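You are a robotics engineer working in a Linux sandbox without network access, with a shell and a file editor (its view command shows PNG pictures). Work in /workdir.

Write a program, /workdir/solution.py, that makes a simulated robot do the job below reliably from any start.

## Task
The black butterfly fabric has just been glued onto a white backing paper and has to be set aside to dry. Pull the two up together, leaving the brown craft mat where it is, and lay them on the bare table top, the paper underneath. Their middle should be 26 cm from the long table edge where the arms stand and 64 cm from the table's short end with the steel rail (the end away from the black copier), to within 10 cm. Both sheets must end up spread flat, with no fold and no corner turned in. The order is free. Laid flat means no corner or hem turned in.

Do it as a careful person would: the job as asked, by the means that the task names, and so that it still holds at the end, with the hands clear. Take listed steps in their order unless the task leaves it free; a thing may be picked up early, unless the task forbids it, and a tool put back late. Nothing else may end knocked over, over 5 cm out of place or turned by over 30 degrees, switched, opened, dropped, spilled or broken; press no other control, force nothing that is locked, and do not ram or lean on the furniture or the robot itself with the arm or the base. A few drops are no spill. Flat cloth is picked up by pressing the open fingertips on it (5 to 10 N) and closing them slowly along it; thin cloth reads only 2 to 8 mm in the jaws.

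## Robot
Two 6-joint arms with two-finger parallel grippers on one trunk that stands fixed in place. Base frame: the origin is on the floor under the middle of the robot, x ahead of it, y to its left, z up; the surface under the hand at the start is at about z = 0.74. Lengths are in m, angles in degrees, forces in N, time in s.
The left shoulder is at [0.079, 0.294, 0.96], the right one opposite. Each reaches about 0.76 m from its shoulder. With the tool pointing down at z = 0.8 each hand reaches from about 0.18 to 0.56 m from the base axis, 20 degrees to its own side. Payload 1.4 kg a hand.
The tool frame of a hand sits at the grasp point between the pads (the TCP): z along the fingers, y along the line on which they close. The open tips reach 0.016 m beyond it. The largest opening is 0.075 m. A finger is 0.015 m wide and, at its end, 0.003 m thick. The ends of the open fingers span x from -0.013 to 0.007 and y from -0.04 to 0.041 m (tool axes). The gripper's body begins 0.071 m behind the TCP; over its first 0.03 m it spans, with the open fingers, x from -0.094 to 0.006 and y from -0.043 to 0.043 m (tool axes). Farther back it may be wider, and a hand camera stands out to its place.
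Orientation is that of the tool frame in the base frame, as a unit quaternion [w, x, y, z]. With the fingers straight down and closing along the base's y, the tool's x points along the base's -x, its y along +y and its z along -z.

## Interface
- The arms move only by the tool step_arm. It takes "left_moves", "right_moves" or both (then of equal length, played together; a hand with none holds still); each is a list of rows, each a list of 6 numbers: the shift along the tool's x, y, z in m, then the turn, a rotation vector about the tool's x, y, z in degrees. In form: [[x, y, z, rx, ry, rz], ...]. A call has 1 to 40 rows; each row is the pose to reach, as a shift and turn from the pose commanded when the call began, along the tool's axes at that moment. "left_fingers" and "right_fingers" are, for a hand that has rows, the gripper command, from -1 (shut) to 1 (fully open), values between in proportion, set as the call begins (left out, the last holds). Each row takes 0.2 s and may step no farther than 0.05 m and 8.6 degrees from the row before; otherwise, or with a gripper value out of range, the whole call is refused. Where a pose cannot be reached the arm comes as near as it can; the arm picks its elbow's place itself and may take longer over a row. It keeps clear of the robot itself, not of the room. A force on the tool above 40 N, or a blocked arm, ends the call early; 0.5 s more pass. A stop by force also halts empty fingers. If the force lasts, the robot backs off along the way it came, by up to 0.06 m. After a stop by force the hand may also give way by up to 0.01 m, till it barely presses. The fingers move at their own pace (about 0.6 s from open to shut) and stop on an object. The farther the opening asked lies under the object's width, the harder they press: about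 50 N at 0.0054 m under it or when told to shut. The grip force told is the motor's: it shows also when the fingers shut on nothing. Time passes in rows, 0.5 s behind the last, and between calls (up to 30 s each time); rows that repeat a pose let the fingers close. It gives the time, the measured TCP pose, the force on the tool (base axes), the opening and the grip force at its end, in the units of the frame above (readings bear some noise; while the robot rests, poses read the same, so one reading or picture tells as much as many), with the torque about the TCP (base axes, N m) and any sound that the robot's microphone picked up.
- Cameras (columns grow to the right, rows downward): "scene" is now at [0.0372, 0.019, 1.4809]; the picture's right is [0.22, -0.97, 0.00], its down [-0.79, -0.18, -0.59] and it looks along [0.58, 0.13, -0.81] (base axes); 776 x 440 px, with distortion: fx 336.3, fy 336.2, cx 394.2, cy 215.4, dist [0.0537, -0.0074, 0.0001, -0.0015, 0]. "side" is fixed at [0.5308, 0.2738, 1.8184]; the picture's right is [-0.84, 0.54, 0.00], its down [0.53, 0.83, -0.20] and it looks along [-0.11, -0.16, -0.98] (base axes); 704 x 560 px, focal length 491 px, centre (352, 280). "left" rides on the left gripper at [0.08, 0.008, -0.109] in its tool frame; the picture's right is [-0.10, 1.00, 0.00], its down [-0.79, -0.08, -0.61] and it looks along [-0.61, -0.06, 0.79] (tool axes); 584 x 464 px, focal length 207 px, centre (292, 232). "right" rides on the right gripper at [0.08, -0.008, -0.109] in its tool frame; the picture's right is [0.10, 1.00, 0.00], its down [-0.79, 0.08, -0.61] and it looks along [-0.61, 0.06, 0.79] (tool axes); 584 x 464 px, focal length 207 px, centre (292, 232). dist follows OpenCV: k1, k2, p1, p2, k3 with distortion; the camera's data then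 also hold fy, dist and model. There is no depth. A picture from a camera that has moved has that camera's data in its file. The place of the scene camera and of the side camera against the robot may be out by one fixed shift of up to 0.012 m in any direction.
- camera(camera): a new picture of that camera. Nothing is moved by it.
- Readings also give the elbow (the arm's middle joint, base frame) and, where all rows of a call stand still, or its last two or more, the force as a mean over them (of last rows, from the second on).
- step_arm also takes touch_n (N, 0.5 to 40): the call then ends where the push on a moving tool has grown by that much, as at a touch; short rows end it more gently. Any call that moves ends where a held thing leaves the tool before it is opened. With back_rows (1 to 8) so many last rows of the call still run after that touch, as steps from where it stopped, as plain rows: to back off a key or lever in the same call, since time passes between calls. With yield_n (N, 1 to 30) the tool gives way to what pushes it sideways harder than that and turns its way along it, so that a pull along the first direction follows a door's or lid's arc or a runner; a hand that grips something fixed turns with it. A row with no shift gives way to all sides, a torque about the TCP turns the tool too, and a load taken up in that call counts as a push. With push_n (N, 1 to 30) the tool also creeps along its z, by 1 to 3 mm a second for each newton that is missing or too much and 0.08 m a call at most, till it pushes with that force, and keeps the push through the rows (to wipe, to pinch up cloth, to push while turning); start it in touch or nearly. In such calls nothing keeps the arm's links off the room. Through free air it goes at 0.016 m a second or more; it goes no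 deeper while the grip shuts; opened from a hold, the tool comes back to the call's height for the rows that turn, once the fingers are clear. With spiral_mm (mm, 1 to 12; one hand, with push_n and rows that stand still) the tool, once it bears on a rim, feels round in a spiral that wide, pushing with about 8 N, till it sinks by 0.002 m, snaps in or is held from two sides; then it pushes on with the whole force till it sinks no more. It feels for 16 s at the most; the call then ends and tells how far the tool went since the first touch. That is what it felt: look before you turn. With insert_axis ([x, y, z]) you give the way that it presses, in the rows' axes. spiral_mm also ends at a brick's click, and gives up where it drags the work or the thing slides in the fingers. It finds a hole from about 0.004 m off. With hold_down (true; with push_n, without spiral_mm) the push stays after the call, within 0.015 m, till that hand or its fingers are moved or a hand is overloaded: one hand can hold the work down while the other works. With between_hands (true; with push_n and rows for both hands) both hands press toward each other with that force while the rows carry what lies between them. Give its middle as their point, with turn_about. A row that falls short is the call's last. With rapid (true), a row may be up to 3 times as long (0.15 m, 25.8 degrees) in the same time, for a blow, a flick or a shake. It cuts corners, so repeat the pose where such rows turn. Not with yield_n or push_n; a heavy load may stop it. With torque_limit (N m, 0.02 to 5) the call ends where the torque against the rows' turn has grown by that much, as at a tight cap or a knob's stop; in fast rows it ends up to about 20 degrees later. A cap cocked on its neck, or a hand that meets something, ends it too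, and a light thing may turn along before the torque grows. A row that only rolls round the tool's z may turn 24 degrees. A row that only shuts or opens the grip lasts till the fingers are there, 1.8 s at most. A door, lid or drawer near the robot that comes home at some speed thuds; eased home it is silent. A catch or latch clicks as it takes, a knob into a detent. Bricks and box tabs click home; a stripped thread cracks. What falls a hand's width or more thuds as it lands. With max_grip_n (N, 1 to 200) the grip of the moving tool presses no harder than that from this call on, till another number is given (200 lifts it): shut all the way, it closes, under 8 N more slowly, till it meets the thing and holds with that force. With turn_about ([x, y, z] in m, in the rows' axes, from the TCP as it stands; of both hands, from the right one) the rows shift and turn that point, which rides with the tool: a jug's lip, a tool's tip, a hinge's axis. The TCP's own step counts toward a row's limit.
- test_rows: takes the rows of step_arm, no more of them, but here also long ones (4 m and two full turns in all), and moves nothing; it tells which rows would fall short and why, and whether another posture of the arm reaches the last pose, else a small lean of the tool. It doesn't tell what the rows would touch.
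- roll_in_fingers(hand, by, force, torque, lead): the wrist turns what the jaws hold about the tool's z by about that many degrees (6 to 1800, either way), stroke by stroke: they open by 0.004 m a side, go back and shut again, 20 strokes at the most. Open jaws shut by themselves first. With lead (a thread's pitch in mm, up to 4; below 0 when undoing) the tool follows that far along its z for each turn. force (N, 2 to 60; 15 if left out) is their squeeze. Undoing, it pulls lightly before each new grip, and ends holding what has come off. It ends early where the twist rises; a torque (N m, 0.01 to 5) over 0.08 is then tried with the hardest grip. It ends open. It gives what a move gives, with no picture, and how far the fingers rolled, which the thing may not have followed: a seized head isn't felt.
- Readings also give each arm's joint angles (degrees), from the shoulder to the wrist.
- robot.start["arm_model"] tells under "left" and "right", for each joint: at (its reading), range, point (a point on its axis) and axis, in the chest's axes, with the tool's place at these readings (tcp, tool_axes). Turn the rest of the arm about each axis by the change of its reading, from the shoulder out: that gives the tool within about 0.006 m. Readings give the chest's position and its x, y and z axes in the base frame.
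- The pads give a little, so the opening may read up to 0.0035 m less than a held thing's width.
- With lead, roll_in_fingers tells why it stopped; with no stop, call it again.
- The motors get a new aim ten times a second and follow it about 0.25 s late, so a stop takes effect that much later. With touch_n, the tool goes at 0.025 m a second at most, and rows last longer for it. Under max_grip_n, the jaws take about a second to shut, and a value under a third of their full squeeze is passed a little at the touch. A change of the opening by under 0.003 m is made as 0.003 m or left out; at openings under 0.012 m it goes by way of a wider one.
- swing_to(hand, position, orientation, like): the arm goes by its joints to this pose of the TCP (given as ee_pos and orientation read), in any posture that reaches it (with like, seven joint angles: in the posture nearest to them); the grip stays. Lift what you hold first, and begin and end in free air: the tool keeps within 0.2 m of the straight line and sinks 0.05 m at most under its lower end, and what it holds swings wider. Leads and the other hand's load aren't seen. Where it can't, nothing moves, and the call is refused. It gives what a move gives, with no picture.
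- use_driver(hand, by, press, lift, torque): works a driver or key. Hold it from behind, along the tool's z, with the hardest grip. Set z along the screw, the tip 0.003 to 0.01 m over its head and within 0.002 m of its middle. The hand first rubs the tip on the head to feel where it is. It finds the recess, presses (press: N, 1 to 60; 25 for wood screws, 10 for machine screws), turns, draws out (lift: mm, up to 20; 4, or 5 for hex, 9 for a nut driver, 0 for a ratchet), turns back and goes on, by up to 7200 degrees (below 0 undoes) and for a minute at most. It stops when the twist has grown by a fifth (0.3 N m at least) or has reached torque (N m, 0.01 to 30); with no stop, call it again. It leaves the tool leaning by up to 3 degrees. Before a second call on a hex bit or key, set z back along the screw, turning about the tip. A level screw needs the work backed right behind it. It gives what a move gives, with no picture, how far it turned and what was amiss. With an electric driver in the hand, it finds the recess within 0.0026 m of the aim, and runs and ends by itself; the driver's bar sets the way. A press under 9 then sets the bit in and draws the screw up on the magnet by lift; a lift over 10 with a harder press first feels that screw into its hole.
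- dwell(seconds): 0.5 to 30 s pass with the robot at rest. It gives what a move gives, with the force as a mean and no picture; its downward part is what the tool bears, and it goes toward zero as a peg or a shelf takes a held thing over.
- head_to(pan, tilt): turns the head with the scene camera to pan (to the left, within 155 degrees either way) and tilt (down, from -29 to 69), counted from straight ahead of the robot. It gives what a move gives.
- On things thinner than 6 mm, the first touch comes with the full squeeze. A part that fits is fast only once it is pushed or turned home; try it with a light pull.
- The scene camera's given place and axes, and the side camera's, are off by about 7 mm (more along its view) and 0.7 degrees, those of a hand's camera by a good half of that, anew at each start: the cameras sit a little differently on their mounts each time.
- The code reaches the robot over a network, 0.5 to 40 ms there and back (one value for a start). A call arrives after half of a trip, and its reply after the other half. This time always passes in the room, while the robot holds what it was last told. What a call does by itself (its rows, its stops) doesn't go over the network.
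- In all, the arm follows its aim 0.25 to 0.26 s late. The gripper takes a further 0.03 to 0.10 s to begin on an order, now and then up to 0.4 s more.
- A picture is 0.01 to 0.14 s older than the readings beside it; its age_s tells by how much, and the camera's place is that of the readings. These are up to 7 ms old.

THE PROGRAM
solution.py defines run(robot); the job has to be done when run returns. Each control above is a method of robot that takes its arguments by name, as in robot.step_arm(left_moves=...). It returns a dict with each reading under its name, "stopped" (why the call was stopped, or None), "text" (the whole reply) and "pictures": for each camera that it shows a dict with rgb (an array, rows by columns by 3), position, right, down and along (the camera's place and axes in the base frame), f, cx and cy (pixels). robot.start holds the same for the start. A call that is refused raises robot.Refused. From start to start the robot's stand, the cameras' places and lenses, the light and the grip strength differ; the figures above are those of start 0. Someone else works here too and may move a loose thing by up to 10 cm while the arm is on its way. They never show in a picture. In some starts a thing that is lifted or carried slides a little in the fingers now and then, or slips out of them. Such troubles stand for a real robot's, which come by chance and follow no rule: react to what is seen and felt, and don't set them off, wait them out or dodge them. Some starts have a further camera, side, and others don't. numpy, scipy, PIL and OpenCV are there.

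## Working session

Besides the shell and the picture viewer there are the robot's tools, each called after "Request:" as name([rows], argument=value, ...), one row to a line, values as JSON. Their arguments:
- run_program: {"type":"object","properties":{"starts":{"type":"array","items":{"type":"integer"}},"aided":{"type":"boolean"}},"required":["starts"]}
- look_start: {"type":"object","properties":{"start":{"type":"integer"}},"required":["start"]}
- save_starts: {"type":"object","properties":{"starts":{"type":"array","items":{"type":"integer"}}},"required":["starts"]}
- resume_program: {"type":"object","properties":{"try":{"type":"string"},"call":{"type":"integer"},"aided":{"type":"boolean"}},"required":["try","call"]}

Start 0 reads:
time_s: 0.0
left_ee_pos: [0.3462, 0.1913, 0.9511]
left_orientation: [0.002, 0.001, 1.0, 0.002]
left_ft_force: [-0.3, 0.3, 0.4]
left_ft_torque: [0.02, -0.03, 0.0]
left_grip_width: 0.075
left_grip_force: 0.0
left_joint angles: [18.3, 16.5, 0.0, 92.1, 71.1, 90.3, 18.3]
left_elbow: [0.1499, 0.27, 1.213]
right_ee_pos: [0.308, -0.1279, 0.9508]
right_orientation: [0.0, 0.001, 1.0, 0.004]
right_ft_force: [-0.3, -0.5, 0.2]
right_ft_torque: [0.0, -0.04, -0.02]
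right_grip_width: 0.075
right_grip_force: 0.0
right_joint angles: [30.3, 14.7, 0.0, 94.6, 70.5, 89.6, 30.4]
right_elbow: [0.1349, -0.256, 1.2149]
chest position: [0.0001, -0.0001, 0.9599]
chest axes: [[1.0, -0.0004, 0.0], [0.0004, 1.0, 0.0], [0.0, 0.0, 1.0]]
head pan, tilt: [12.9, 53.8]
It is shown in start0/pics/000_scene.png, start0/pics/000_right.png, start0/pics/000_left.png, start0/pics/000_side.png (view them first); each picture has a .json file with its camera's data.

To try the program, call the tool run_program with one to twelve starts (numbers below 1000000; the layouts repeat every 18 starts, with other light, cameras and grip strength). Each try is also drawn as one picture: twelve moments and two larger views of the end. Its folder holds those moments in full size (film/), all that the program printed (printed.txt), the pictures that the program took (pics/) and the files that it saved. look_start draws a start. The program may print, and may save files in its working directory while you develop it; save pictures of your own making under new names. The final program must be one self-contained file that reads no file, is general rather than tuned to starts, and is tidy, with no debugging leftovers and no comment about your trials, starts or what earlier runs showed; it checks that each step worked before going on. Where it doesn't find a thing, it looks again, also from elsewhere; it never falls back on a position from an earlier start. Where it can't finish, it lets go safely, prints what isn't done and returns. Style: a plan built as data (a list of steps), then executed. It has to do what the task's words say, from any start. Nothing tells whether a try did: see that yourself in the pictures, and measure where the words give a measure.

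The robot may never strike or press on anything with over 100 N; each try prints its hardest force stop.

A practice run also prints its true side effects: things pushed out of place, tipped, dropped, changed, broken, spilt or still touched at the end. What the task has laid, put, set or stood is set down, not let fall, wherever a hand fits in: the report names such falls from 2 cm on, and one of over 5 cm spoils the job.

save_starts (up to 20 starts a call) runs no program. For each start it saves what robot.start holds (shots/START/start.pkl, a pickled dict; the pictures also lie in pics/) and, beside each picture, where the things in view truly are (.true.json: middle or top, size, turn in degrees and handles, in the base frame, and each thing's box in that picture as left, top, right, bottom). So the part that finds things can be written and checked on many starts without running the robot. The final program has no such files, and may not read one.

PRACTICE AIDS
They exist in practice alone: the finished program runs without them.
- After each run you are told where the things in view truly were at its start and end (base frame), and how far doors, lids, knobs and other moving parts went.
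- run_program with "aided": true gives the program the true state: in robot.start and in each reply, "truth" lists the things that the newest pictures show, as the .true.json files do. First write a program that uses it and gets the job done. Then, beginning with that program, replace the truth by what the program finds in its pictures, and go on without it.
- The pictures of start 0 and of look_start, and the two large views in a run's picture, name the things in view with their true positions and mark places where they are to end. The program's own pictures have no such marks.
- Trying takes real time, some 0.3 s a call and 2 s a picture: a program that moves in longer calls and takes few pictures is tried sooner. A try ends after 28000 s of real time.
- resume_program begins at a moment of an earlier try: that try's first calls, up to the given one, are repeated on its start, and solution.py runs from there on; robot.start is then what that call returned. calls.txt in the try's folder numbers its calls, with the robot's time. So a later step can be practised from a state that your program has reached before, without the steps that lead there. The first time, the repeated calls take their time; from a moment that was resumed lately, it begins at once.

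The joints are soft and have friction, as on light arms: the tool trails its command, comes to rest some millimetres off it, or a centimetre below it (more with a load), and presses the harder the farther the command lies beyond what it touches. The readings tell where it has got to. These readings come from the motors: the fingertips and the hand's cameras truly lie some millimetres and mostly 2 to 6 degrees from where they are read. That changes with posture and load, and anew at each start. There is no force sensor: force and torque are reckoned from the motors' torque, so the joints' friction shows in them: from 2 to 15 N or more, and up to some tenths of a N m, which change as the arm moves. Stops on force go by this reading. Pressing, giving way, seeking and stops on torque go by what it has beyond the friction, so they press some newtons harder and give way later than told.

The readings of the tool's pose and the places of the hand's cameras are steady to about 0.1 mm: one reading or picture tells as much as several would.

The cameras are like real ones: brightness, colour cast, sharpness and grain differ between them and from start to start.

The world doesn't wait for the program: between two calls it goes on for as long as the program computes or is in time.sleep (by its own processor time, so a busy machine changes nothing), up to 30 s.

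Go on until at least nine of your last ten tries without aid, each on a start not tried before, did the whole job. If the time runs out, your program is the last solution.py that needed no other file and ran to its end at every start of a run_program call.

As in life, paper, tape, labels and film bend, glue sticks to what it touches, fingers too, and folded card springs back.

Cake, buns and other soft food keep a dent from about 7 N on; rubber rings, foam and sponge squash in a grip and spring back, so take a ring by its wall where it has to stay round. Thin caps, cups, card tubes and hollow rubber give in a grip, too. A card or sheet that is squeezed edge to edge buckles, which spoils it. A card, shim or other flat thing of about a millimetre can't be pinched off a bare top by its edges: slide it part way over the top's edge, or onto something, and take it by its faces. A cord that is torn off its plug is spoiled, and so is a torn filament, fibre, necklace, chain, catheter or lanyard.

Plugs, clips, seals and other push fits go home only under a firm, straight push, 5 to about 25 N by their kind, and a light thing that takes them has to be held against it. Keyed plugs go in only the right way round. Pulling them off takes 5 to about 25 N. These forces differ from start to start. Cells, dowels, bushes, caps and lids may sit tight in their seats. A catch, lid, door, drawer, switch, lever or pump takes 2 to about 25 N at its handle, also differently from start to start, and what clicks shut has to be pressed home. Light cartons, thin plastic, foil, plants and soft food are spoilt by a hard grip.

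```bash
cd /workdir; ls -laR . | head -50; cat start0/pics/*.json; nproc; python3 -c "import cv2, scipy, numpy; print(cv2.__version__, scipy.__version__, numpy.__version__)"
```

```text
.:
total 16
drwxr-xr-x  4 agent agent 4096 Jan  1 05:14 .
drwxr-xr-x 22 root  root  4096 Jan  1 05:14 ..
drwxr-xr-x  2 agent agent 4096 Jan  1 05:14 pics
drwxr-xr-x  3 agent agent 4096 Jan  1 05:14 start0

./pics:
total 8
drwxr-xr-x 2 agent agent 4096 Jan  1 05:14 .
drwxr-xr-x 4 agent agent 4096 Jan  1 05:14 ..

./start0:
total 12
drwxr-xr-x 3 agent agent 4096 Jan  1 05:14 .
drwxr-xr-x 4 agent agent 4096 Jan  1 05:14 ..
drwxr-xr-x 2 agent agent 4096 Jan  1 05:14 pics

./start0/pics:
total 1908
drwxr-xr-x 2 agent agent   4096 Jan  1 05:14 .
drwxr-xr-x 3 agent agent   4096 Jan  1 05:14 ..
-rw-r--r-- 1 agent agent    199 Jan  1  1970 000_left.json
-rw-r--r-- 1 agent agent 408051 Jan  1  1970 000_left.png
-rw-r--r-- 1 agent agent    198 Jan  1  1970 000_right.json
-rw-r--r-- 1 agent agent 405387 Jan  1  1970 000_right.png
-rw-r--r-- 1 agent agent    276 Jan  1  1970 000_scene.json
-rw-r--r-- 1 agent agent 503434 Jan  1  1970 000_scene.png
-rw-r--r-- 1 agent agent    198 Jan  1  1970 000_side.json
-rw-r--r-- 1 agent agent 607387 Jan  1  1970 000_side.png
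{"position": [0.2653, 0.1981, 1.0614], "right": [0.0989, 0.9951, 0.0033], "down": [0.7832, -0.0798, 0.6167], "along": [0.6139, -0.0584, -0.7872], "f": 207.0, "cx": 292.0, "cy": 232.0, "age_s": 0.021}{"position": [0.2278, -0.1362, 1.0597], "right": [-0.0949, 0.9954, 0.0082], "down": [0.7871, 0.0701, 0.613], "along": [0.6096, 0.0646, -0.7901], "f": 207.0, "cx": 292.0, "cy": 232.0, "age_s": 0.013}{"position": [0.0372, 0.019, 1.4809], "right": [0.2228, -0.9749, 0.0], "down": [-0.7864, -0.1797, -0.5911], "along": [0.5762, 0.1317, -0.8066], "f": 336.3, "cx": 394.2, "cy": 215.4, "fy": 336.2, "dist": [0.0537, -0.0074, 0.0001, -0.0015, 0], "model": "radial", "age_s": 0.022}{"position": [0.5308, 0.2738, 1.8184], "right": [-0.8425, 0.5388, 0.0], "down": [0.5284, 0.8263, -0.1951], "along": [-0.1051, -0.1644, -0.9808], "f": 491.2, "cx": 352.0, "cy": 280.0, "age_s": 0.066}2
4.12.0 1.16.1 2.3.5
```

View /workdir/start0/pics/000_scene.png

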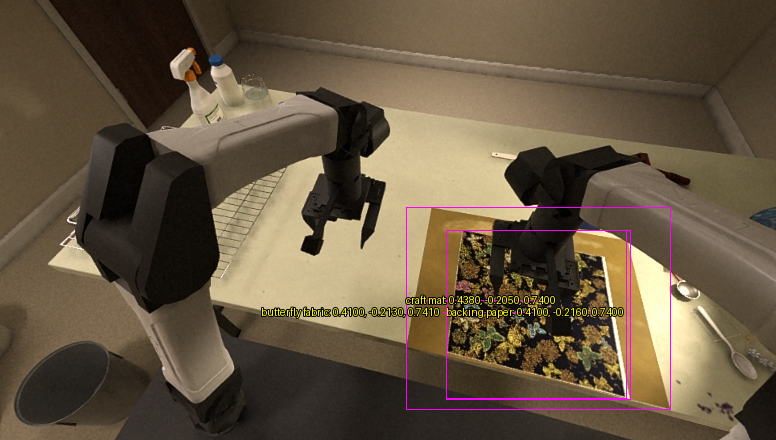

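View /workdir/start0/pics/000_side.png

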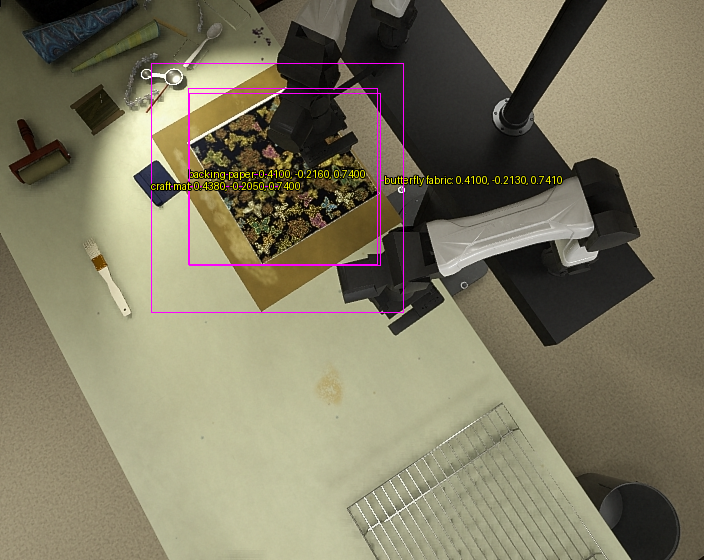

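View /workdir/start0/pics/000_left.png

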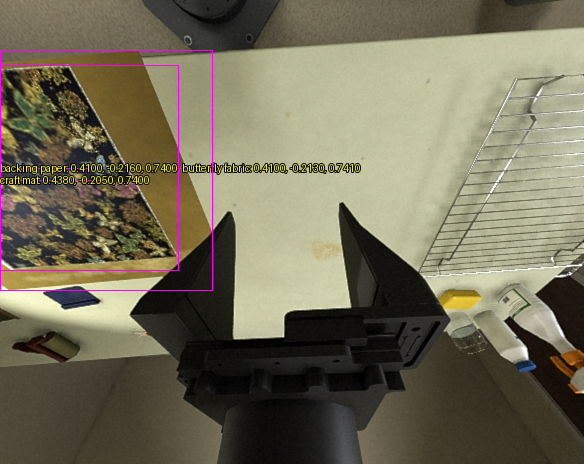

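View /workdir/start0/pics/000_right.png

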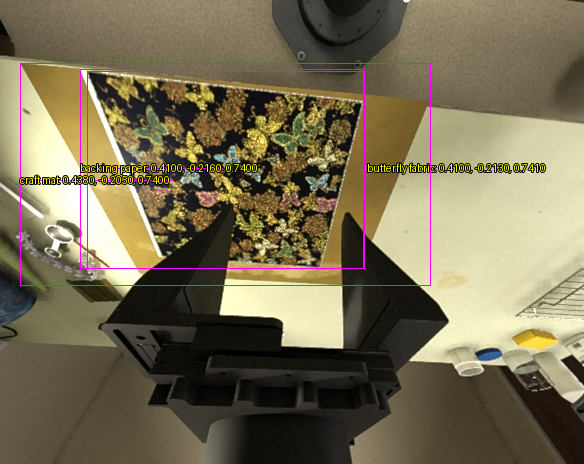

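Request:
save_starts(starts=[0,1,2,3,4,5,6,7,8,9,10,11,12,13,14,15,16,17])

```text
shots/0: start.pkl, pics/000_scene.true.json, pics/000_right.true.json, pics/000_left.true.json, pics/000_side.true.json
shots/1: start.pkl, pics/000_scene.true.json, pics/000_right.true.json, pics/000_left.true.json, pics/000_side.true.json
shots/2: start.pkl, pics/000_scene.true.json, pics/000_right.true.json, pics/000_left.true.json, pics/000_side.true.json
shots/3: start.pkl, pics/000_scene.true.json, pics/000_right.true.json, pics/000_left.true.json, pics/000_side.true.json
shots/4: start.pkl, pics/000_scene.true.json, pics/000_right.true.json, pics/000_left.true.json, pics/000_side.true.json
shots/5: start.pkl, pics/000_scene.true.json, pics/000_right.true.json, pics/000_left.true.json, pics/000_side.true.json
shots/6: start.pkl, pics/000_scene.true.json, pics/000_right.true.json, pics/000_left.true.json, pics/000_side.true.json
shots/7: start.pkl, pics/000_scene.true.json, pics/000_right.true.json, pics/000_left.true.json, pics/000_side.true.json
shots/8: start.pkl, pics/000_scene.true.json, pics/000_right.true.json, pics/000_left.true.json, pics/000_side.true.json
shots/9: start.pkl, pics/000_scene.true.json, pics/000_right.true.json, pics/000_left.true.json, pics/000_side.true.json
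shots/10: start.pkl, pics/000_scene.true.json, pics/000_right.true.json, pics/000_left.true.json, pics/000_side.true.json
shots/11: start.pkl, pics/000_scene.true.json, pics/000_right.true.json, pics/000_left.true.json, pics/000_side.true.json
shots/12: start.pkl, pics/000_scene.true.json, pics/000_right.true.json, pics/000_left.true.json, pics/000_side.true.json
shots/13: start.pkl, pics/000_scene.true.json, pics/000_right.true.json, pics/000_left.true.json, pics/000_side.true.json
shots/14: start.pkl, pics/000_scene.true.json, pics/000_right.true.json, pics/000_left.true.json, pics/000_side.true.json
shots/15: start.pkl, pics/000_scene.true.json, pics/000_right.true.json, pics/000_left.true.json, pics/000_side.true.json
shots/16: start.pkl, pics/000_scene.true.json, pics/000_right.true.json, pics/000_left.true.json, pics/000_side.true.json
shots/17: start.pkl, pics/000_scene.true.json, pics/000_right.true.json, pics/000_left.true.json, pics/000_side.true.json
```

```bash
cd /workdir; ls -R shots/0 shots/1; cat shots/0/pics/000_scene.true.json; echo; cat shots/0/pics/000_side.true.json; python3 -c "
import pickle
d=pickle.load(open('shots/0/start.pkl','rb'))
for k,v in d.items():
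    if k=='pictures':
        for c,p in v.items(): print(c,{a:(b if a!='rgb' else b.shape) for a,b in p.items()})
    else: print(k,':',v)
"
```

```text
shots/0:
pics
start.pkl

shots/0/pics:
000_left.json
000_left.png
000_left.true.json
000_right.json
000_right.png
000_right.true.json
000_scene.json
000_scene.png
000_scene.true.json
000_side.json
000_side.png
000_side.true.json

shots/1:
pics
start.pkl

shots/1/pics:
000_left.json
000_left.png
000_left.true.json
000_right.json
000_right.png
000_right.true.json
000_scene.json
000_scene.png
000_scene.true.json
000_side.json
000_side.png
000_side.true.json
{"time_s": 0.0, "things": [{"name": "backing paper", "centre": [0.41, -0.216, 0.74], "corners": [[0.253, -0.39, 0.74], [0.567, -0.39, 0.74], [0.567, -0.042, 0.74], [0.253, -0.042, 0.74]], "top_z": 0.74, "own_corners": [[0.567, -0.042, 0.74], [0.253, -0.042, 0.74], [0.253, -0.39, 0.74], [0.567, -0.39, 0.74]], "lies_open": 1.0, "box": [446, 230, 630, 399]}, {"name": "craft table gluing end", "top": [0.51, 0.26, 0.74], "size": [0.46, 0.38], "yaw": 180.0}, {"name": "butterfly fabric", "centre": [0.41, -0.213, 0.741], "corners": [[0.253, -0.384, 0.741], [0.567, -0.384, 0.741], [0.567, -0.042, 0.741], [0.253, -0.042, 0.741]], "top_z": 0.741, "own_corners": [[0.567, -0.042, 0.741], [0.253, -0.042, 0.741], [0.253, -0.384, 0.741], [0.567, -0.384, 0.741]], "lies_open": 1.0, "box": [446, 230, 626, 398]}, {"name": "craft mat", "centre": [0.438, -0.205, 0.74], "corners": [[0.253, -0.458, 0.74], [0.631, -0.452, 0.74], [0.623, 0.048, 0.74], [0.245, 0.042, 0.74]], "top_z": 0.74, "own_corners": [[0.623, 0.048, 0.74], [0.245, 0.042, 0.74], [0.253, -0.458, 0.74], [0.631, -0.452, 0.74]], "lies_open": 1.0, "box": [406, 207, 670, 409]}]}
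{"time_s": 0.0, "things": [{"name": "backing paper", "centre": [0.41, -0.216, 0.74], "corners": [[0.253, -0.39, 0.74], [0.567, -0.39, 0.74], [0.567, -0.042, 0.74], [0.253, -0.042, 0.74]], "top_z": 0.74, "own_corners": [[0.567, -0.042, 0.74], [0.253, -0.042, 0.74], [0.253, -0.39, 0.74], [0.567, -0.39, 0.74]], "lies_open": 1.0, "box": [188, 88, 377, 264]}, {"name": "craft table gluing end", "top": [0.51, 0.26, 0.74], "size": [0.46, 0.38], "yaw": 180.0}, {"name": "butterfly fabric", "centre": [0.41, -0.213, 0.741], "corners": [[0.253, -0.384, 0.741], [0.567, -0.384, 0.741], [0.567, -0.042, 0.741], [0.253, -0.042, 0.741]], "top_z": 0.741, "own_corners": [[0.567, -0.042, 0.741], [0.253, -0.042, 0.741], [0.253, -0.384, 0.741], [0.567, -0.384, 0.741]], "lies_open": 1.0, "box": [189, 93, 380, 265]}, {"name": "craft mat", "centre": [0.438, -0.205, 0.74], "corners": [[0.253, -0.458, 0.74], [0.631, -0.452, 0.74], [0.623, 0.048, 0.74], [0.245, 0.042, 0.74]], "top_z": 0.74, "own_corners": [[0.623, 0.048, 0.74], [0.245, 0.042, 0.74], [0.253, -0.458, 0.74], [0.631, -0.452, 0.74]], "lies_open": 1.0, "box": [151, 63, 403, 312]}]}stopped : None
text : time_s: 0.0
left_ee_pos: [0.3462, 0.1913, 0.9511]
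left_orientation: [0.002, 0.001, 1.0, 0.002]
left_ft_force: [-0.3, 0.3, 0.4]
left_ft_torque: [0.02, -0.03, 0.0]
left_grip_width: 0.075
left_grip_force: 0.0
left_joint angles: [18.3, 16.5, 0.0, 92.1, 71.1, 90.3, 18.3]
left_elbow: [0.1499, 0.27, 1.213]
right_ee_pos: [0.308, -0.1279, 0.9508]
right_orientation: [0.0, 0.001, 1.0, 0.004]
right_ft_force: [-0.3, -0.5, 0.2]
right_ft_torque: [0.0, -0.04, -0.02]
right_grip_width: 0.075
right_grip_force: 0.0
right_joint angles: [30.3, 14.7, 0.0, 94.6, 70.5, 89.6, 30.4]
right_elbow: [0.1349, -0.256, 1.2149]
chest position: [0.0001, -0.0001, 0.9599]
chest axes: [[1.0, -0.0004, 0.0], [0.0004, 1.0, 0.0], [0.0, 0.0, 1.0]]
head pan, tilt: [12.9, 53.8]
time_s : 0.0
left_ee_pos : [0.3462, 0.1913, 0.9511]
left_orientation : [0.002, 0.001, 1.0, 0.002]
left_ft_force : [-0.3, 0.3, 0.4]
left_ft_torque : [0.02, -0.03, 0.0]
left_grip_width : 0.075
left_grip_force : 0.0
left_joint angles : [18.3, 16.5, 0.0, 92.1, 71.1, 90.3, 18.3]
left_elbow : [0.1499, 0.27, 1.213]
right_ee_pos : [0.308, -0.1279, 0.9508]
right_orientation : [0.0, 0.001, 1.0, 0.004]
right_ft_force : [-0.3, -0.5, 0.2]
right_ft_torque : [0.0, -0.04, -0.02]
right_grip_width : 0.075
right_grip_force : 0.0
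right_joint angles : [30.3, 14.7, 0.0, 94.6, 70.5, 89.6, 30.4]
right_elbow : [0.1349, -0.256, 1.2149]
chest position : [0.0001, -0.0001, 0.9599]
chest axes : [[1.0, -0.0004, 0.0], [0.0004, 1.0, 0.0], [0.0, 0.0, 1.0]]
head pan, tilt : [12.9, 53.8]
scene {'position': array([0.0372, 0.019 , 1.4809]), 'right': array([ 0.2228, -0.9749,  0.    ]), 'down': array([-0.7864, -0.1797, -0.5911]), 'along': array([ 0.5762,  0.1317, -0.8066]), 'f': 336.3, 'cx': 394.2, 'cy': 215.4, 'fy': 336.2, 'dist': array([ 0.0537, -0.0074,  0.0001, -0.0015,  0.    ]), 'model': 'radial', 'age_s': 0.022, 'rgb': (440, 776, 3)}
right {'position': array([ 0.2278, -0.1362,  1.0597]), 'right': array([-0.0949,  0.9954,  0.0082]), 'down': array([0.7871, 0.0701, 0.613 ]), 'along': array([ 0.6096,  0.0646, -0.7901]), 'f': 207.0, 'cx': 292.0, 'cy': 232.0, 'age_s': 0.013, 'rgb': (464, 584, 3)}
left {'position': array([0.2653, 0.1981, 1.0614]), 'right': array([0.0989, 0.9951, 0.0033]), 'down': array([ 0.7832, -0.0798,  0.6167]), 'along': array([ 0.6139, -0.0584, -0.7872]), 'f': 207.0, 'cx': 292.0, 'cy': 232.0, 'age_s': 0.021, 'rgb': (464, 584, 3)}
side {'position': array([0.5308, 0.2738, 1.8184]), 'right': array([-0.8425,  0.5388,  0.    ]), 'down': array([ 0.5284,  0.8263, -0.1951]), 'along': array([-0.1051, -0.1644, -0.9808]), 'f': 491.2, 'cx': 352.0, 'cy': 280.0, 'age_s': 0.066, 'rgb': (560, 704, 3)}
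arm_model : {'left': {'at': [18.35, 16.51, 0.0, 92.13, 71.1, 90.26, 18.29], 'range': [[-148.0, 173.0], [-88.0, 118.0], [0.0, 0.0], [2.0, 175.0], [-88.0, 88.0], [2.0, 178.0], [-118.0, 118.0]], 'point': [[0.06, 0.3, -0.0409], [0.079, 0.2937, 0.0], [0.079, 0.2937, 0.0], [0.1502, 0.2701, 0.2531], [0.3887, 0.191, 0.2317], [0.4266, 0.1784, 0.1578], [0.3893, 0.191, 0.1224]], 'axis': [[0.0, 0.0, -1.0], [0.3148, 0.9492, 0.0], [0.0, 0.0, 0.0], [0.3148, 0.9492, 0.0], [0.3148, 0.9492, 0.0], [0.9492, -0.3148, 0.0046], [-0.0057, -0.0028, 1.0]], 'slides': [False, False, False, False, False, False, False], 'tcp': [0.346, 0.1914, -0.0089], 'tool_axes': [[-1.0, 0.001, -0.0057], [0.001, 1.0, 0.0028], [0.0057, 0.0028, -1.0]]}, 'right': {'at': [30.3, 14.69, 0.0, 94.58, 70.48, 89.58, 30.41], 'range': [[-148.0, 173.0], [-88.0, 118.0], [0.0, 0.0], [2.0, 175.0], [-88.0, 88.0], [2.0, 178.0], [-118.0, 118.0]], 'point': [[0.06, -0.3, -0.0409], [0.0773, -0.2899, 0.0], [0.0773, -0.2899, 0.0], [0.1351, -0.2561, 0.2554], [0.3518, -0.1294, 0.2311], [0.3862, -0.1094, 0.1573], [0.3521, -0.129, 0.1218]], 'axis': [[0.0, 0.0, 1.0], [-0.5046, 0.8634, 0.0], [0.0, 0.0, 0.0], [-0.5046, 0.8634, 0.0], [-0.5046, 0.8634, 0.0], [-0.8634, -0.5046, -0.0043], [0.0, 0.0085, -1.0]], 'slides': [False, False, False, False, False, False, False], 'tcp': [0.3081, -0.1278, -0.0092], 'tool_axes': [[-1.0, 0.0019, 0.0], [0.0019, 1.0, 0.0085], [0.0, 0.0085, -1.0]]}}
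```

```bash
cd /workdir; python3 -c "
import pickle, json, numpy as np
from PIL import Image
for s in range(18):
    d=pickle.load(open(f'shots/{s}/start.pkl','rb'))
    t=json.load(open(f'shots/{s}/pics/000_scene.true.json'))
    print(s, list(d['pictures']), d['left_ee_pos'], d['right_ee_pos'], d['head pan, tilt'], d['pictures']['scene']['rgb'].shape, d['pictures']['scene']['f'], d['pictures']['right']['rgb'].shape, d['pictures']['right']['f'])
    for th in t['things']:
        print('    ', th['name'], th.get('centre',th.get('top')), th.get('own_corners',[th.get('size'),th.get('yaw')]))
ims=[Image.fromarray(pickle.load(open(f'shots/{s}/start.pkl','rb'))['pictures']['scene']['rgb']).resize((620,352)) for s in range(18)]
for k in range(2):
    M=Image.new('RGB',(620*3,352*3))
    for i in range(9): M.paste(ims[k*9+i],((i%3)*620,(i//3)*352))
    M.save(f'/tmp/m{k}.png')
"
```

```text
0 ['scene', 'right', 'left', 'side'] [0.3462, 0.1913, 0.9511] [0.308, -0.1279, 0.9508] [12.9, 53.8] (440, 776, 3) 336.3 (464, 584, 3) 207.0
     backing paper [0.41, -0.216, 0.74] [[0.567, -0.042, 0.74], [0.253, -0.042, 0.74], [0.253, -0.39, 0.74], [0.567, -0.39, 0.74]]
     craft table gluing end [0.51, 0.26, 0.74] [[0.46, 0.38], 180.0]
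     butterfly fabric [0.41, -0.213, 0.741] [[0.567, -0.042, 0.741], [0.253, -0.042, 0.741], [0.253, -0.384, 0.741], [0.567, -0.384, 0.741]]
     craft mat [0.438, -0.205, 0.74] [[0.623, 0.048, 0.74], [0.245, 0.042, 0.74], [0.253, -0.458, 0.74], [0.631, -0.452, 0.74]]
1 ['scene', 'right', 'left', 'side'] [0.3102, 0.1216, 0.9507] [0.2963, -0.1532, 0.9965] [-13.2, 59.5] (440, 776, 3) 360.7 (464, 584, 3) 207.0
     backing paper [0.46, -0.266, 0.74] [[0.617, -0.092, 0.74], [0.303, -0.092, 0.74], [0.303, -0.44, 0.74], [0.617, -0.44, 0.74]]
     craft table gluing end [0.56, 0.21, 0.74] [[0.46, 0.38], 180.0]
     butterfly fabric [0.46, -0.263, 0.741] [[0.617, -0.092, 0.741], [0.303, -0.092, 0.741], [0.303, -0.434, 0.741], [0.617, -0.434, 0.741]]
     craft mat [0.488, -0.255, 0.74] [[0.673, -0.002, 0.74], [0.295, -0.008, 0.74], [0.303, -0.508, 0.74], [0.681, -0.502, 0.74]]
2 ['scene', 'right', 'left', 'side'] [0.3117, 0.1158, 0.9754] [0.3587, -0.1635, 0.9508] [0.1, 55.3] (440, 776, 3) 294.0 (464, 584, 3) 207.0
     backing paper [0.46, -0.216, 0.74] [[0.617, -0.042, 0.74], [0.303, -0.042, 0.74], [0.303, -0.39, 0.74], [0.617, -0.39, 0.74]]
     craft table gluing end [0.56, 0.26, 0.74] [[0.46, 0.38], 180.0]
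     butterfly fabric [0.46, -0.213, 0.741] [[0.617, -0.042, 0.741], [0.303, -0.042, 0.741], [0.303, -0.384, 0.741], [0.617, -0.384, 0.741]]
     craft mat [0.488, -0.205, 0.74] [[0.673, 0.048, 0.74], [0.295, 0.042, 0.74], [0.303, -0.458, 0.74], [0.681, -0.452, 0.74]]
3 ['scene', 'right', 'left', 'side'] [0.3076, 0.1282, 1.0031] [0.3219, -0.0856, 0.951] [-2.2, 62.9] (440, 776, 3) 347.9 (464, 584, 3) 207.0
     backing paper [0.41, -0.216, 0.74] [[0.567, -0.042, 0.74], [0.253, -0.042, 0.74], [0.253, -0.39, 0.74], [0.567, -0.39, 0.74]]
     craft table gluing end [0.51, 0.26, 0.74] [[0.46, 0.38], -180.0]
     butterfly fabric [0.41, -0.213, 0.741] [[0.567, -0.042, 0.741], [0.253, -0.042, 0.741], [0.253, -0.384, 0.741], [0.567, -0.384, 0.741]]
     craft mat [0.438, -0.205, 0.74] [[0.623, 0.048, 0.74], [0.245, 0.042, 0.74], [0.253, -0.458, 0.74], [0.631, -0.452, 0.74]]
4 ['scene', 'right', 'left', 'side'] [0.2518, 0.1014, 1.0069] [0.2883, -0.1674, 0.9927] [-5.1, 63.1] (440, 776, 3) 266.9 (464, 584, 3) 207.0
     backing paper [0.46, -0.266, 0.74] [[0.617, -0.092, 0.74], [0.303, -0.092, 0.74], [0.303, -0.44, 0.74], [0.617, -0.44, 0.74]]
     craft table gluing end [0.56, 0.21, 0.74] [[0.46, 0.38], 180.0]
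     butterfly fabric [0.46, -0.263, 0.741] [[0.617, -0.092, 0.741], [0.303, -0.092, 0.741], [0.303, -0.434, 0.741], [0.617, -0.434, 0.741]]
     craft mat [0.488, -0.255, 0.74] [[0.673, -0.002, 0.74], [0.295, -0.008, 0.74], [0.303, -0.508, 0.74], [0.681, -0.502, 0.74]]
5 ['scene', 'right', 'left', 'side'] [0.3406, 0.1983, 0.9508] [0.3048, -0.1282, 0.9718] [13.1, 59.9] (440, 776, 3) 282.0 (464, 584, 3) 207.0
     backing paper [0.46, -0.216, 0.74] [[0.617, -0.042, 0.74], [0.303, -0.042, 0.74], [0.303, -0.39, 0.74], [0.617, -0.39, 0.74]]
     craft table gluing end [0.56, 0.26, 0.74] [[0.46, 0.38], 180.0]
     butterfly fabric [0.46, -0.213, 0.741] [[0.617, -0.042, 0.741], [0.303, -0.042, 0.741], [0.303, -0.384, 0.741], [0.617, -0.384, 0.741]]
     craft mat [0.488, -0.205, 0.74] [[0.673, 0.048, 0.74], [0.295, 0.042, 0.74], [0.303, -0.458, 0.74], [0.681, -0.452, 0.74]]
6 ['scene', 'right', 'left', 'side'] [0.3368, 0.2046, 0.9501] [0.2664, -0.0712, 1.0103] [-7.8, 59.0] (440, 776, 3) 344.0 (464, 584, 3) 207.0
     backing paper [0.41, -0.216, 0.74] [[0.567, -0.042, 0.74], [0.253, -0.042, 0.74], [0.253, -0.39, 0.74], [0.567, -0.39, 0.74]]
     craft table gluing end [0.51, 0.26, 0.74] [[0.46, 0.38], 180.0]
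     butterfly fabric [0.41, -0.213, 0.741] [[0.567, -0.042, 0.741], [0.253, -0.042, 0.741], [0.253, -0.384, 0.741], [0.567, -0.384, 0.741]]
     craft mat [0.438, -0.205, 0.74] [[0.623, 0.048, 0.74], [0.245, 0.042, 0.74], [0.253, -0.458, 0.74], [0.631, -0.452, 0.74]]
7 ['scene', 'right', 'left', 'side'] [0.3201, 0.0916, 0.9512] [0.3478, -0.1849, 0.9504] [9.8, 58.5] (440, 776, 3) 336.2 (464, 584, 3) 207.0
     backing paper [0.46, -0.266, 0.74] [[0.617, -0.092, 0.74], [0.303, -0.092, 0.74], [0.303, -0.44, 0.74], [0.617, -0.44, 0.74]]
     craft table gluing end [0.56, 0.21, 0.74] [[0.46, 0.38], 180.0]
     butterfly fabric [0.46, -0.263, 0.741] [[0.617, -0.092, 0.741], [0.303, -0.092, 0.741], [0.303, -0.434, 0.741], [0.617, -0.434, 0.741]]
     craft mat [0.488, -0.255, 0.74] [[0.673, -0.002, 0.74], [0.295, -0.008, 0.74], [0.303, -0.508, 0.74], [0.681, -0.502, 0.74]]
8 ['scene', 'right', 'left', 'side'] [0.3539, 0.1766, 0.951] [0.3601, -0.1622, 0.9505] [11.7, 52.7] (440, 776, 3) 329.3 (464, 584, 3) 207.0
     backing paper [0.46, -0.216, 0.74] [[0.617, -0.042, 0.74], [0.303, -0.042, 0.74], [0.303, -0.39, 0.74], [0.617, -0.39, 0.74]]
     craft table gluing end [0.56, 0.26, 0.74] [[0.46, 0.38], 180.0]
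     butterfly fabric [0.46, -0.213, 0.741] [[0.617, -0.042, 0.741], [0.303, -0.042, 0.741], [0.303, -0.384, 0.741], [0.617, -0.384, 0.741]]
     craft mat [0.488, -0.205, 0.74] [[0.673, 0.048, 0.74], [0.295, 0.042, 0.74], [0.303, -0.458, 0.74], [0.681, -0.452, 0.74]]
9 ['scene', 'right', 'left', 'side'] [0.3606, 0.1568, 0.9505] [0.2626, -0.0698, 1.0093] [10.2, 65.5] (440, 776, 3) 282.2 (464, 584, 3) 207.0
     backing paper [0.41, -0.216, 0.74] [[0.567, -0.042, 0.74], [0.253, -0.042, 0.74], [0.253, -0.39, 0.74], [0.567, -0.39, 0.74]]
     craft table gluing end [0.51, 0.26, 0.74] [[0.46, 0.38], 180.0]
     butterfly fabric [0.41, -0.213, 0.741] [[0.567, -0.042, 0.741], [0.253, -0.042, 0.741], [0.253, -0.384, 0.741], [0.567, -0.384, 0.741]]
     craft mat [0.438, -0.205, 0.74] [[0.623, 0.048, 0.74], [0.245, 0.042, 0.74], [0.253, -0.458, 0.74], [0.631, -0.452, 0.74]]
10 ['scene', 'right', 'left', 'side'] [0.2533, 0.0993, 1.0145] [0.3516, -0.1774, 0.9506] [5.9, 65.0] (440, 776, 3) 275.6 (464, 584, 3) 207.0
     backing paper [0.46, -0.266, 0.74] [[0.617, -0.092, 0.74], [0.303, -0.092, 0.74], [0.303, -0.44, 0.74], [0.617, -0.44, 0.74]]
     craft table gluing end [0.56, 0.21, 0.74] [[0.46, 0.38], 180.0]
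     butterfly fabric [0.46, -0.263, 0.741] [[0.617, -0.092, 0.741], [0.303, -0.092, 0.741], [0.303, -0.434, 0.741], [0.617, -0.434, 0.741]]
     craft mat [0.488, -0.255, 0.74] [[0.673, -0.002, 0.74], [0.295, -0.008, 0.74], [0.303, -0.508, 0.74], [0.681, -0.502, 0.74]]
11 ['scene', 'right', 'left', 'side'] [0.2933, 0.1588, 0.9791] [0.2604, -0.0792, 0.9844] [8.7, 61.0] (440, 776, 3) 313.4 (464, 584, 3) 207.0
     backing paper [0.46, -0.216, 0.74] [[0.617, -0.042, 0.74], [0.303, -0.042, 0.74], [0.303, -0.39, 0.74], [0.617, -0.39, 0.74]]
     craft table gluing end [0.56, 0.26, 0.74] [[0.46, 0.38], 180.0]
     butterfly fabric [0.46, -0.213, 0.741] [[0.617, -0.042, 0.741], [0.303, -0.042, 0.741], [0.303, -0.384, 0.741], [0.617, -0.384, 0.741]]
     craft mat [0.488, -0.205, 0.74] [[0.673, 0.048, 0.74], [0.295, 0.042, 0.74], [0.303, -0.458, 0.74], [0.681, -0.452, 0.74]]
12 ['scene', 'right', 'left', 'side'] [0.3566, 0.1711, 0.9509] [0.3597, -0.1598, 0.9507] [-0.1, 53.8] (440, 776, 3) 348.8 (464, 584, 3) 207.0
     backing paper [0.41, -0.216, 0.74] [[0.567, -0.042, 0.74], [0.253, -0.042, 0.74], [0.253, -0.39, 0.74], [0.567, -0.39, 0.74]]
     craft table gluing end [0.51, 0.26, 0.74] [[0.46, 0.38], 180.0]
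     butterfly fabric [0.41, -0.213, 0.741] [[0.567, -0.042, 0.741], [0.253, -0.042, 0.741], [0.253, -0.384, 0.741], [0.567, -0.384, 0.741]]
     craft mat [0.438, -0.205, 0.74] [[0.623, 0.048, 0.74], [0.245, 0.042, 0.74], [0.253, -0.458, 0.74], [0.631, -0.452, 0.74]]
     glue spreader [0.673, -0.338, 0.744] [[0.07, 0.1, 0.009], -172.0]
13 ['scene', 'right', 'left', 'side'] [0.2542, 0.096, 1.0042] [0.3344, -0.2075, 0.9504] [-8.9, 59.9] (440, 776, 3) 267.6 (464, 584, 3) 207.0
     backing paper [0.46, -0.266, 0.74] [[0.617, -0.092, 0.74], [0.303, -0.092, 0.74], [0.303, -0.44, 0.74], [0.617, -0.44, 0.74]]
     craft table gluing end [0.56, 0.21, 0.74] [[0.46, 0.38], 180.0]
     butterfly fabric [0.46, -0.263, 0.741] [[0.617, -0.092, 0.741], [0.303, -0.092, 0.741], [0.303, -0.434, 0.741], [0.617, -0.434, 0.741]]
     craft mat [0.488, -0.255, 0.74] [[0.673, -0.002, 0.74], [0.295, -0.008, 0.74], [0.303, -0.508, 0.74], [0.681, -0.502, 0.74]]
14 ['scene', 'right', 'left', 'side'] [0.3113, 0.1171, 0.9941] [0.3017, -0.1413, 1.0066] [7.5, 62.1] (440, 776, 3) 266.4 (464, 584, 3) 207.0
     backing paper [0.46, -0.216, 0.74] [[0.617, -0.042, 0.74], [0.303, -0.042, 0.74], [0.303, -0.39, 0.74], [0.617, -0.39, 0.74]]
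     craft table gluing end [0.56, 0.26, 0.74] [[0.46, 0.38], 180.0]
     butterfly fabric [0.46, -0.213, 0.741] [[0.617, -0.042, 0.741], [0.303, -0.042, 0.741], [0.303, -0.384, 0.741], [0.617, -0.384, 0.741]]
     craft mat [0.488, -0.205, 0.74] [[0.673, 0.048, 0.74], [0.295, 0.042, 0.74], [0.303, -0.458, 0.74], [0.681, -0.452, 0.74]]
15 ['scene', 'right', 'left', 'side'] [0.308, 0.1261, 0.9507] [0.3196, -0.0926, 0.9509] [17.6, 63.9] (440, 776, 3) 278.3 (464, 584, 3) 207.0
     backing paper [0.41, -0.216, 0.74] [[0.567, -0.042, 0.74], [0.253, -0.042, 0.74], [0.253, -0.39, 0.74], [0.567, -0.39, 0.74]]
     craft table gluing end [0.51, 0.26, 0.74] [[0.46, 0.38], 180.0]
     butterfly fabric [0.41, -0.213, 0.741] [[0.567, -0.042, 0.741], [0.253, -0.042, 0.741], [0.253, -0.384, 0.741], [0.567, -0.384, 0.741]]
     craft mat [0.438, -0.205, 0.74] [[0.623, 0.048, 0.74], [0.245, 0.042, 0.74], [0.253, -0.458, 0.74], [0.631, -0.452, 0.74]]
16 ['scene', 'right', 'left', 'side'] [0.3629, 0.1574, 0.9509] [0.3452, -0.1933, 0.9739] [1.8, 57.7] (440, 776, 3) 333.8 (464, 584, 3) 207.0
     backing paper [0.46, -0.266, 0.74] [[0.617, -0.092, 0.74], [0.303, -0.092, 0.74], [0.303, -0.44, 0.74], [0.617, -0.44, 0.74]]
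     craft table gluing end [0.56, 0.21, 0.74] [[0.46, 0.38], 180.0]
     butterfly fabric [0.46, -0.263, 0.741] [[0.617, -0.092, 0.741], [0.303, -0.092, 0.741], [0.303, -0.434, 0.741], [0.617, -0.434, 0.741]]
     craft mat [0.488, -0.255, 0.74] [[0.673, -0.002, 0.74], [0.295, -0.008, 0.74], [0.303, -0.508, 0.74], [0.681, -0.502, 0.74]]
17 ['scene', 'right', 'left', 'side'] [0.3087, 0.1294, 0.9509] [0.3207, -0.0929, 0.9509] [-0.3, 49.4] (440, 776, 3) 330.2 (464, 584, 3) 207.0
     backing paper [0.46, -0.216, 0.74] [[0.617, -0.042, 0.74], [0.303, -0.042, 0.74], [0.303, -0.39, 0.74], [0.617, -0.39, 0.74]]
     craft table gluing end [0.56, 0.26, 0.74] [[0.46, 0.38], 180.0]
     butterfly fabric [0.46, -0.213, 0.741] [[0.617, -0.042, 0.741], [0.303, -0.042, 0.741], [0.303, -0.384, 0.741], [0.617, -0.384, 0.741]]
     craft mat [0.488, -0.205, 0.74] [[0.673, 0.048, 0.74], [0.295, 0.042, 0.74], [0.303, -0.458, 0.74], [0.681, -0.452, 0.74]]
```

View /tmp/m0.png

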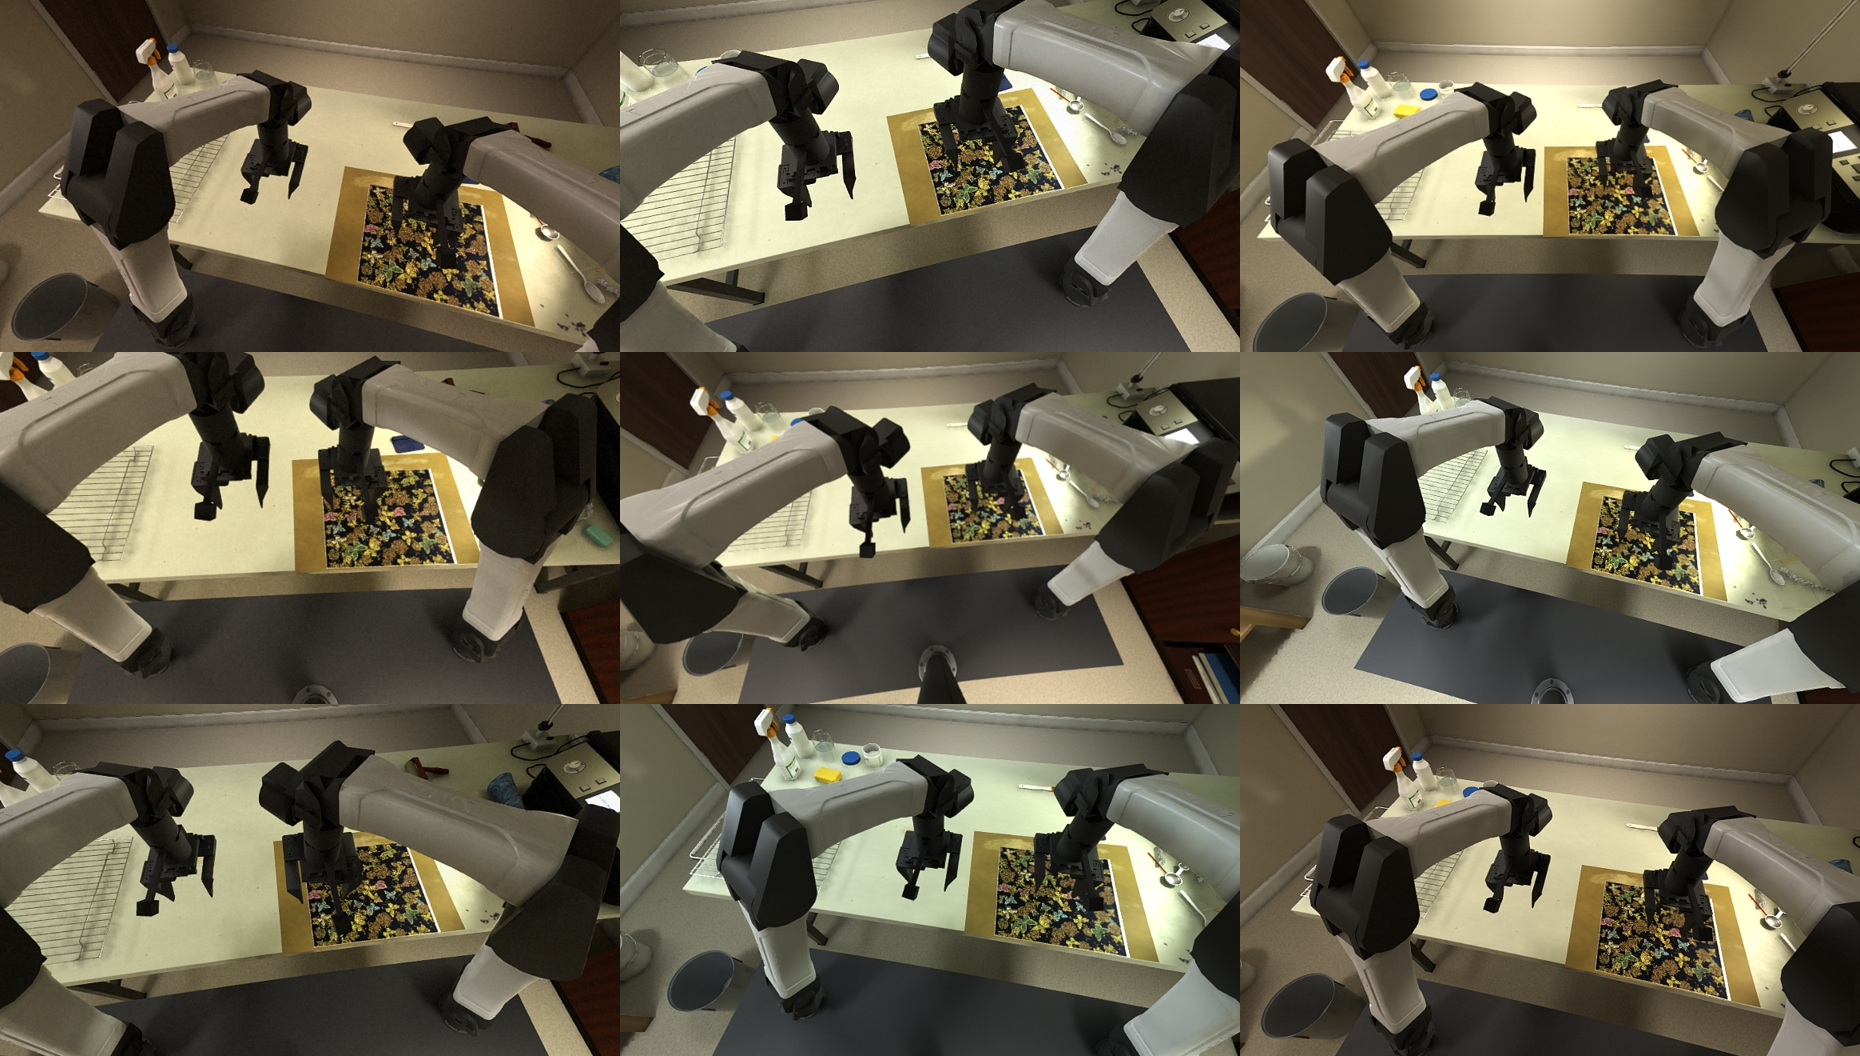

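View /tmp/m1.png

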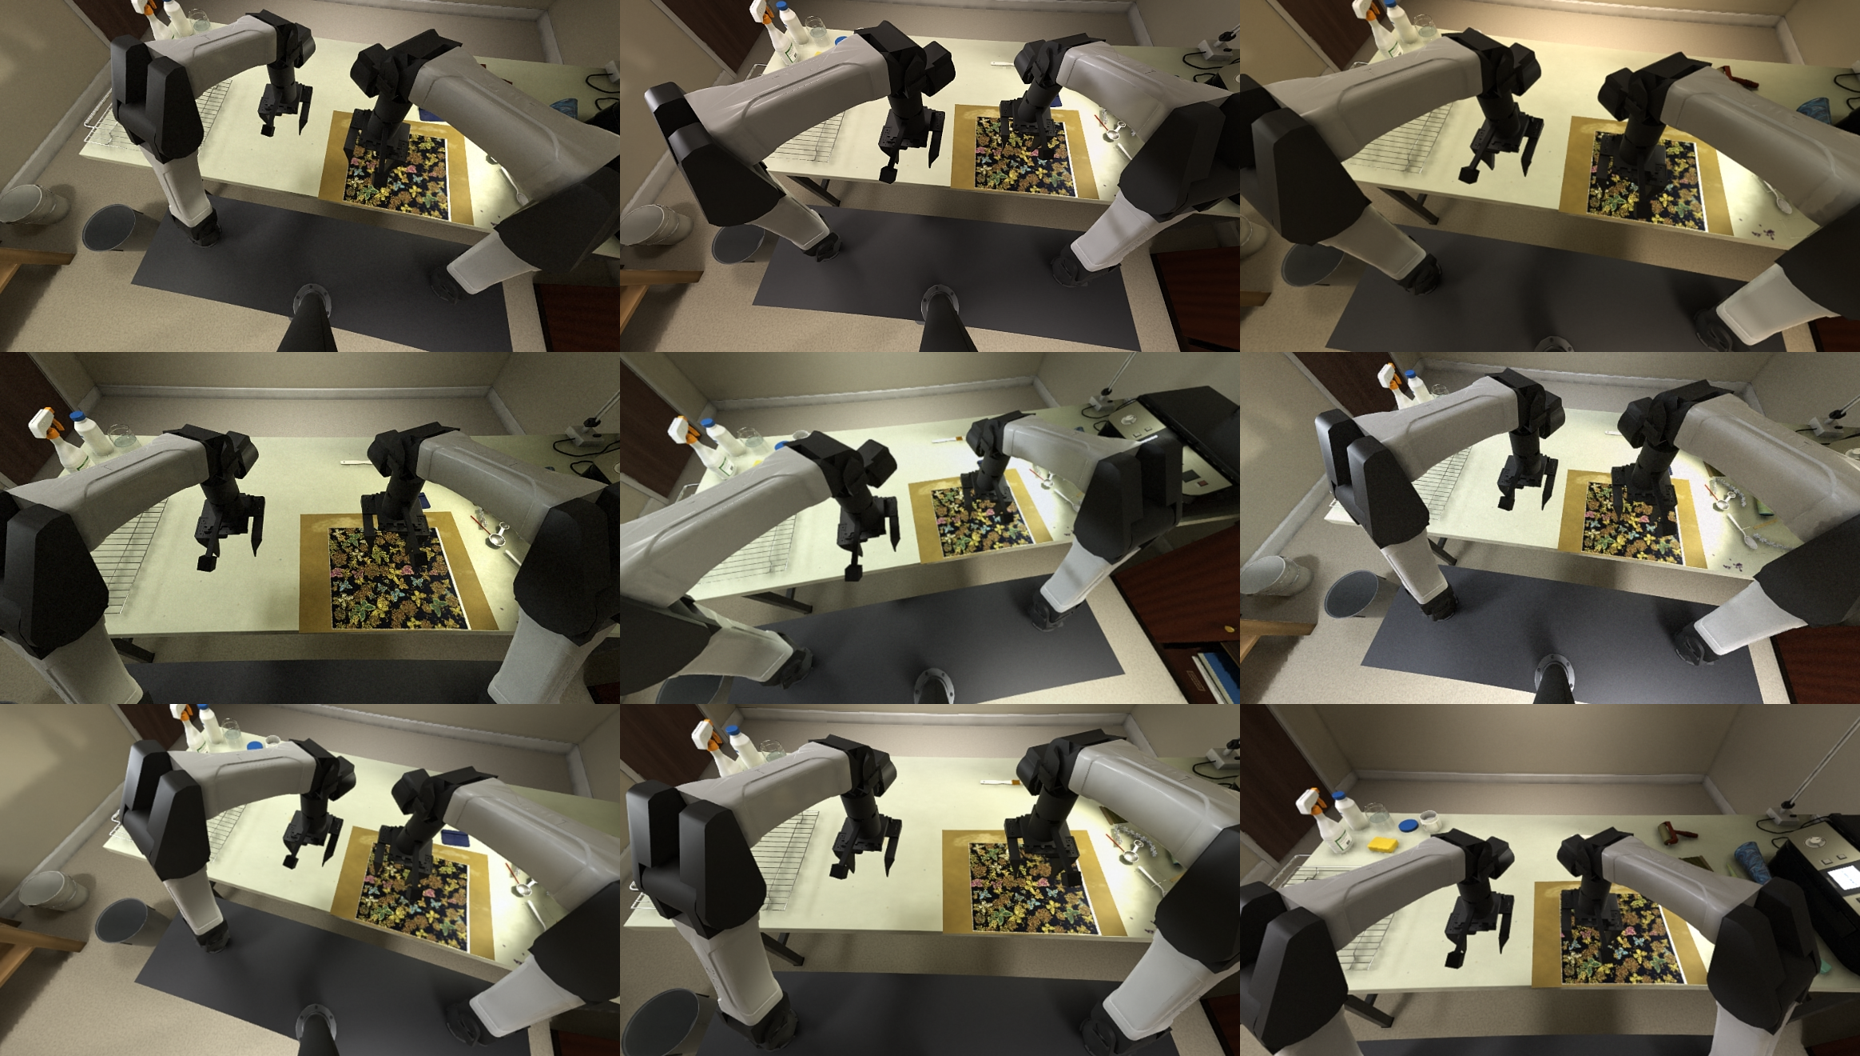

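```bash
cd /workdir; python3 -c "
import pickle, json, numpy as np
from PIL import Image
M=Image.new('RGB',(584*3,464*2))
for i,s in enumerate([0,1,2,7,12,13]):
    d=pickle.load(open(f'shots/{s}/start.pkl','rb'))
    M.paste(Image.fromarray(d['pictures']['right']['rgb']),((i%3)*584,(i//3)*464))
M.save('/tmp/m0.png')
M=Image.new('RGB',(704*3,560*2))
for i,s in enumerate([0,1,2,7,12,13]):
    d=pickle.load(open(f'shots/{s}/start.pkl','rb'))
    M.paste(Image.fromarray(d['pictures']['side']['rgb']),((i%3)*704,(i//3)*560))
M.save('/tmp/m1.png')
"
```

```text
(no output)
```

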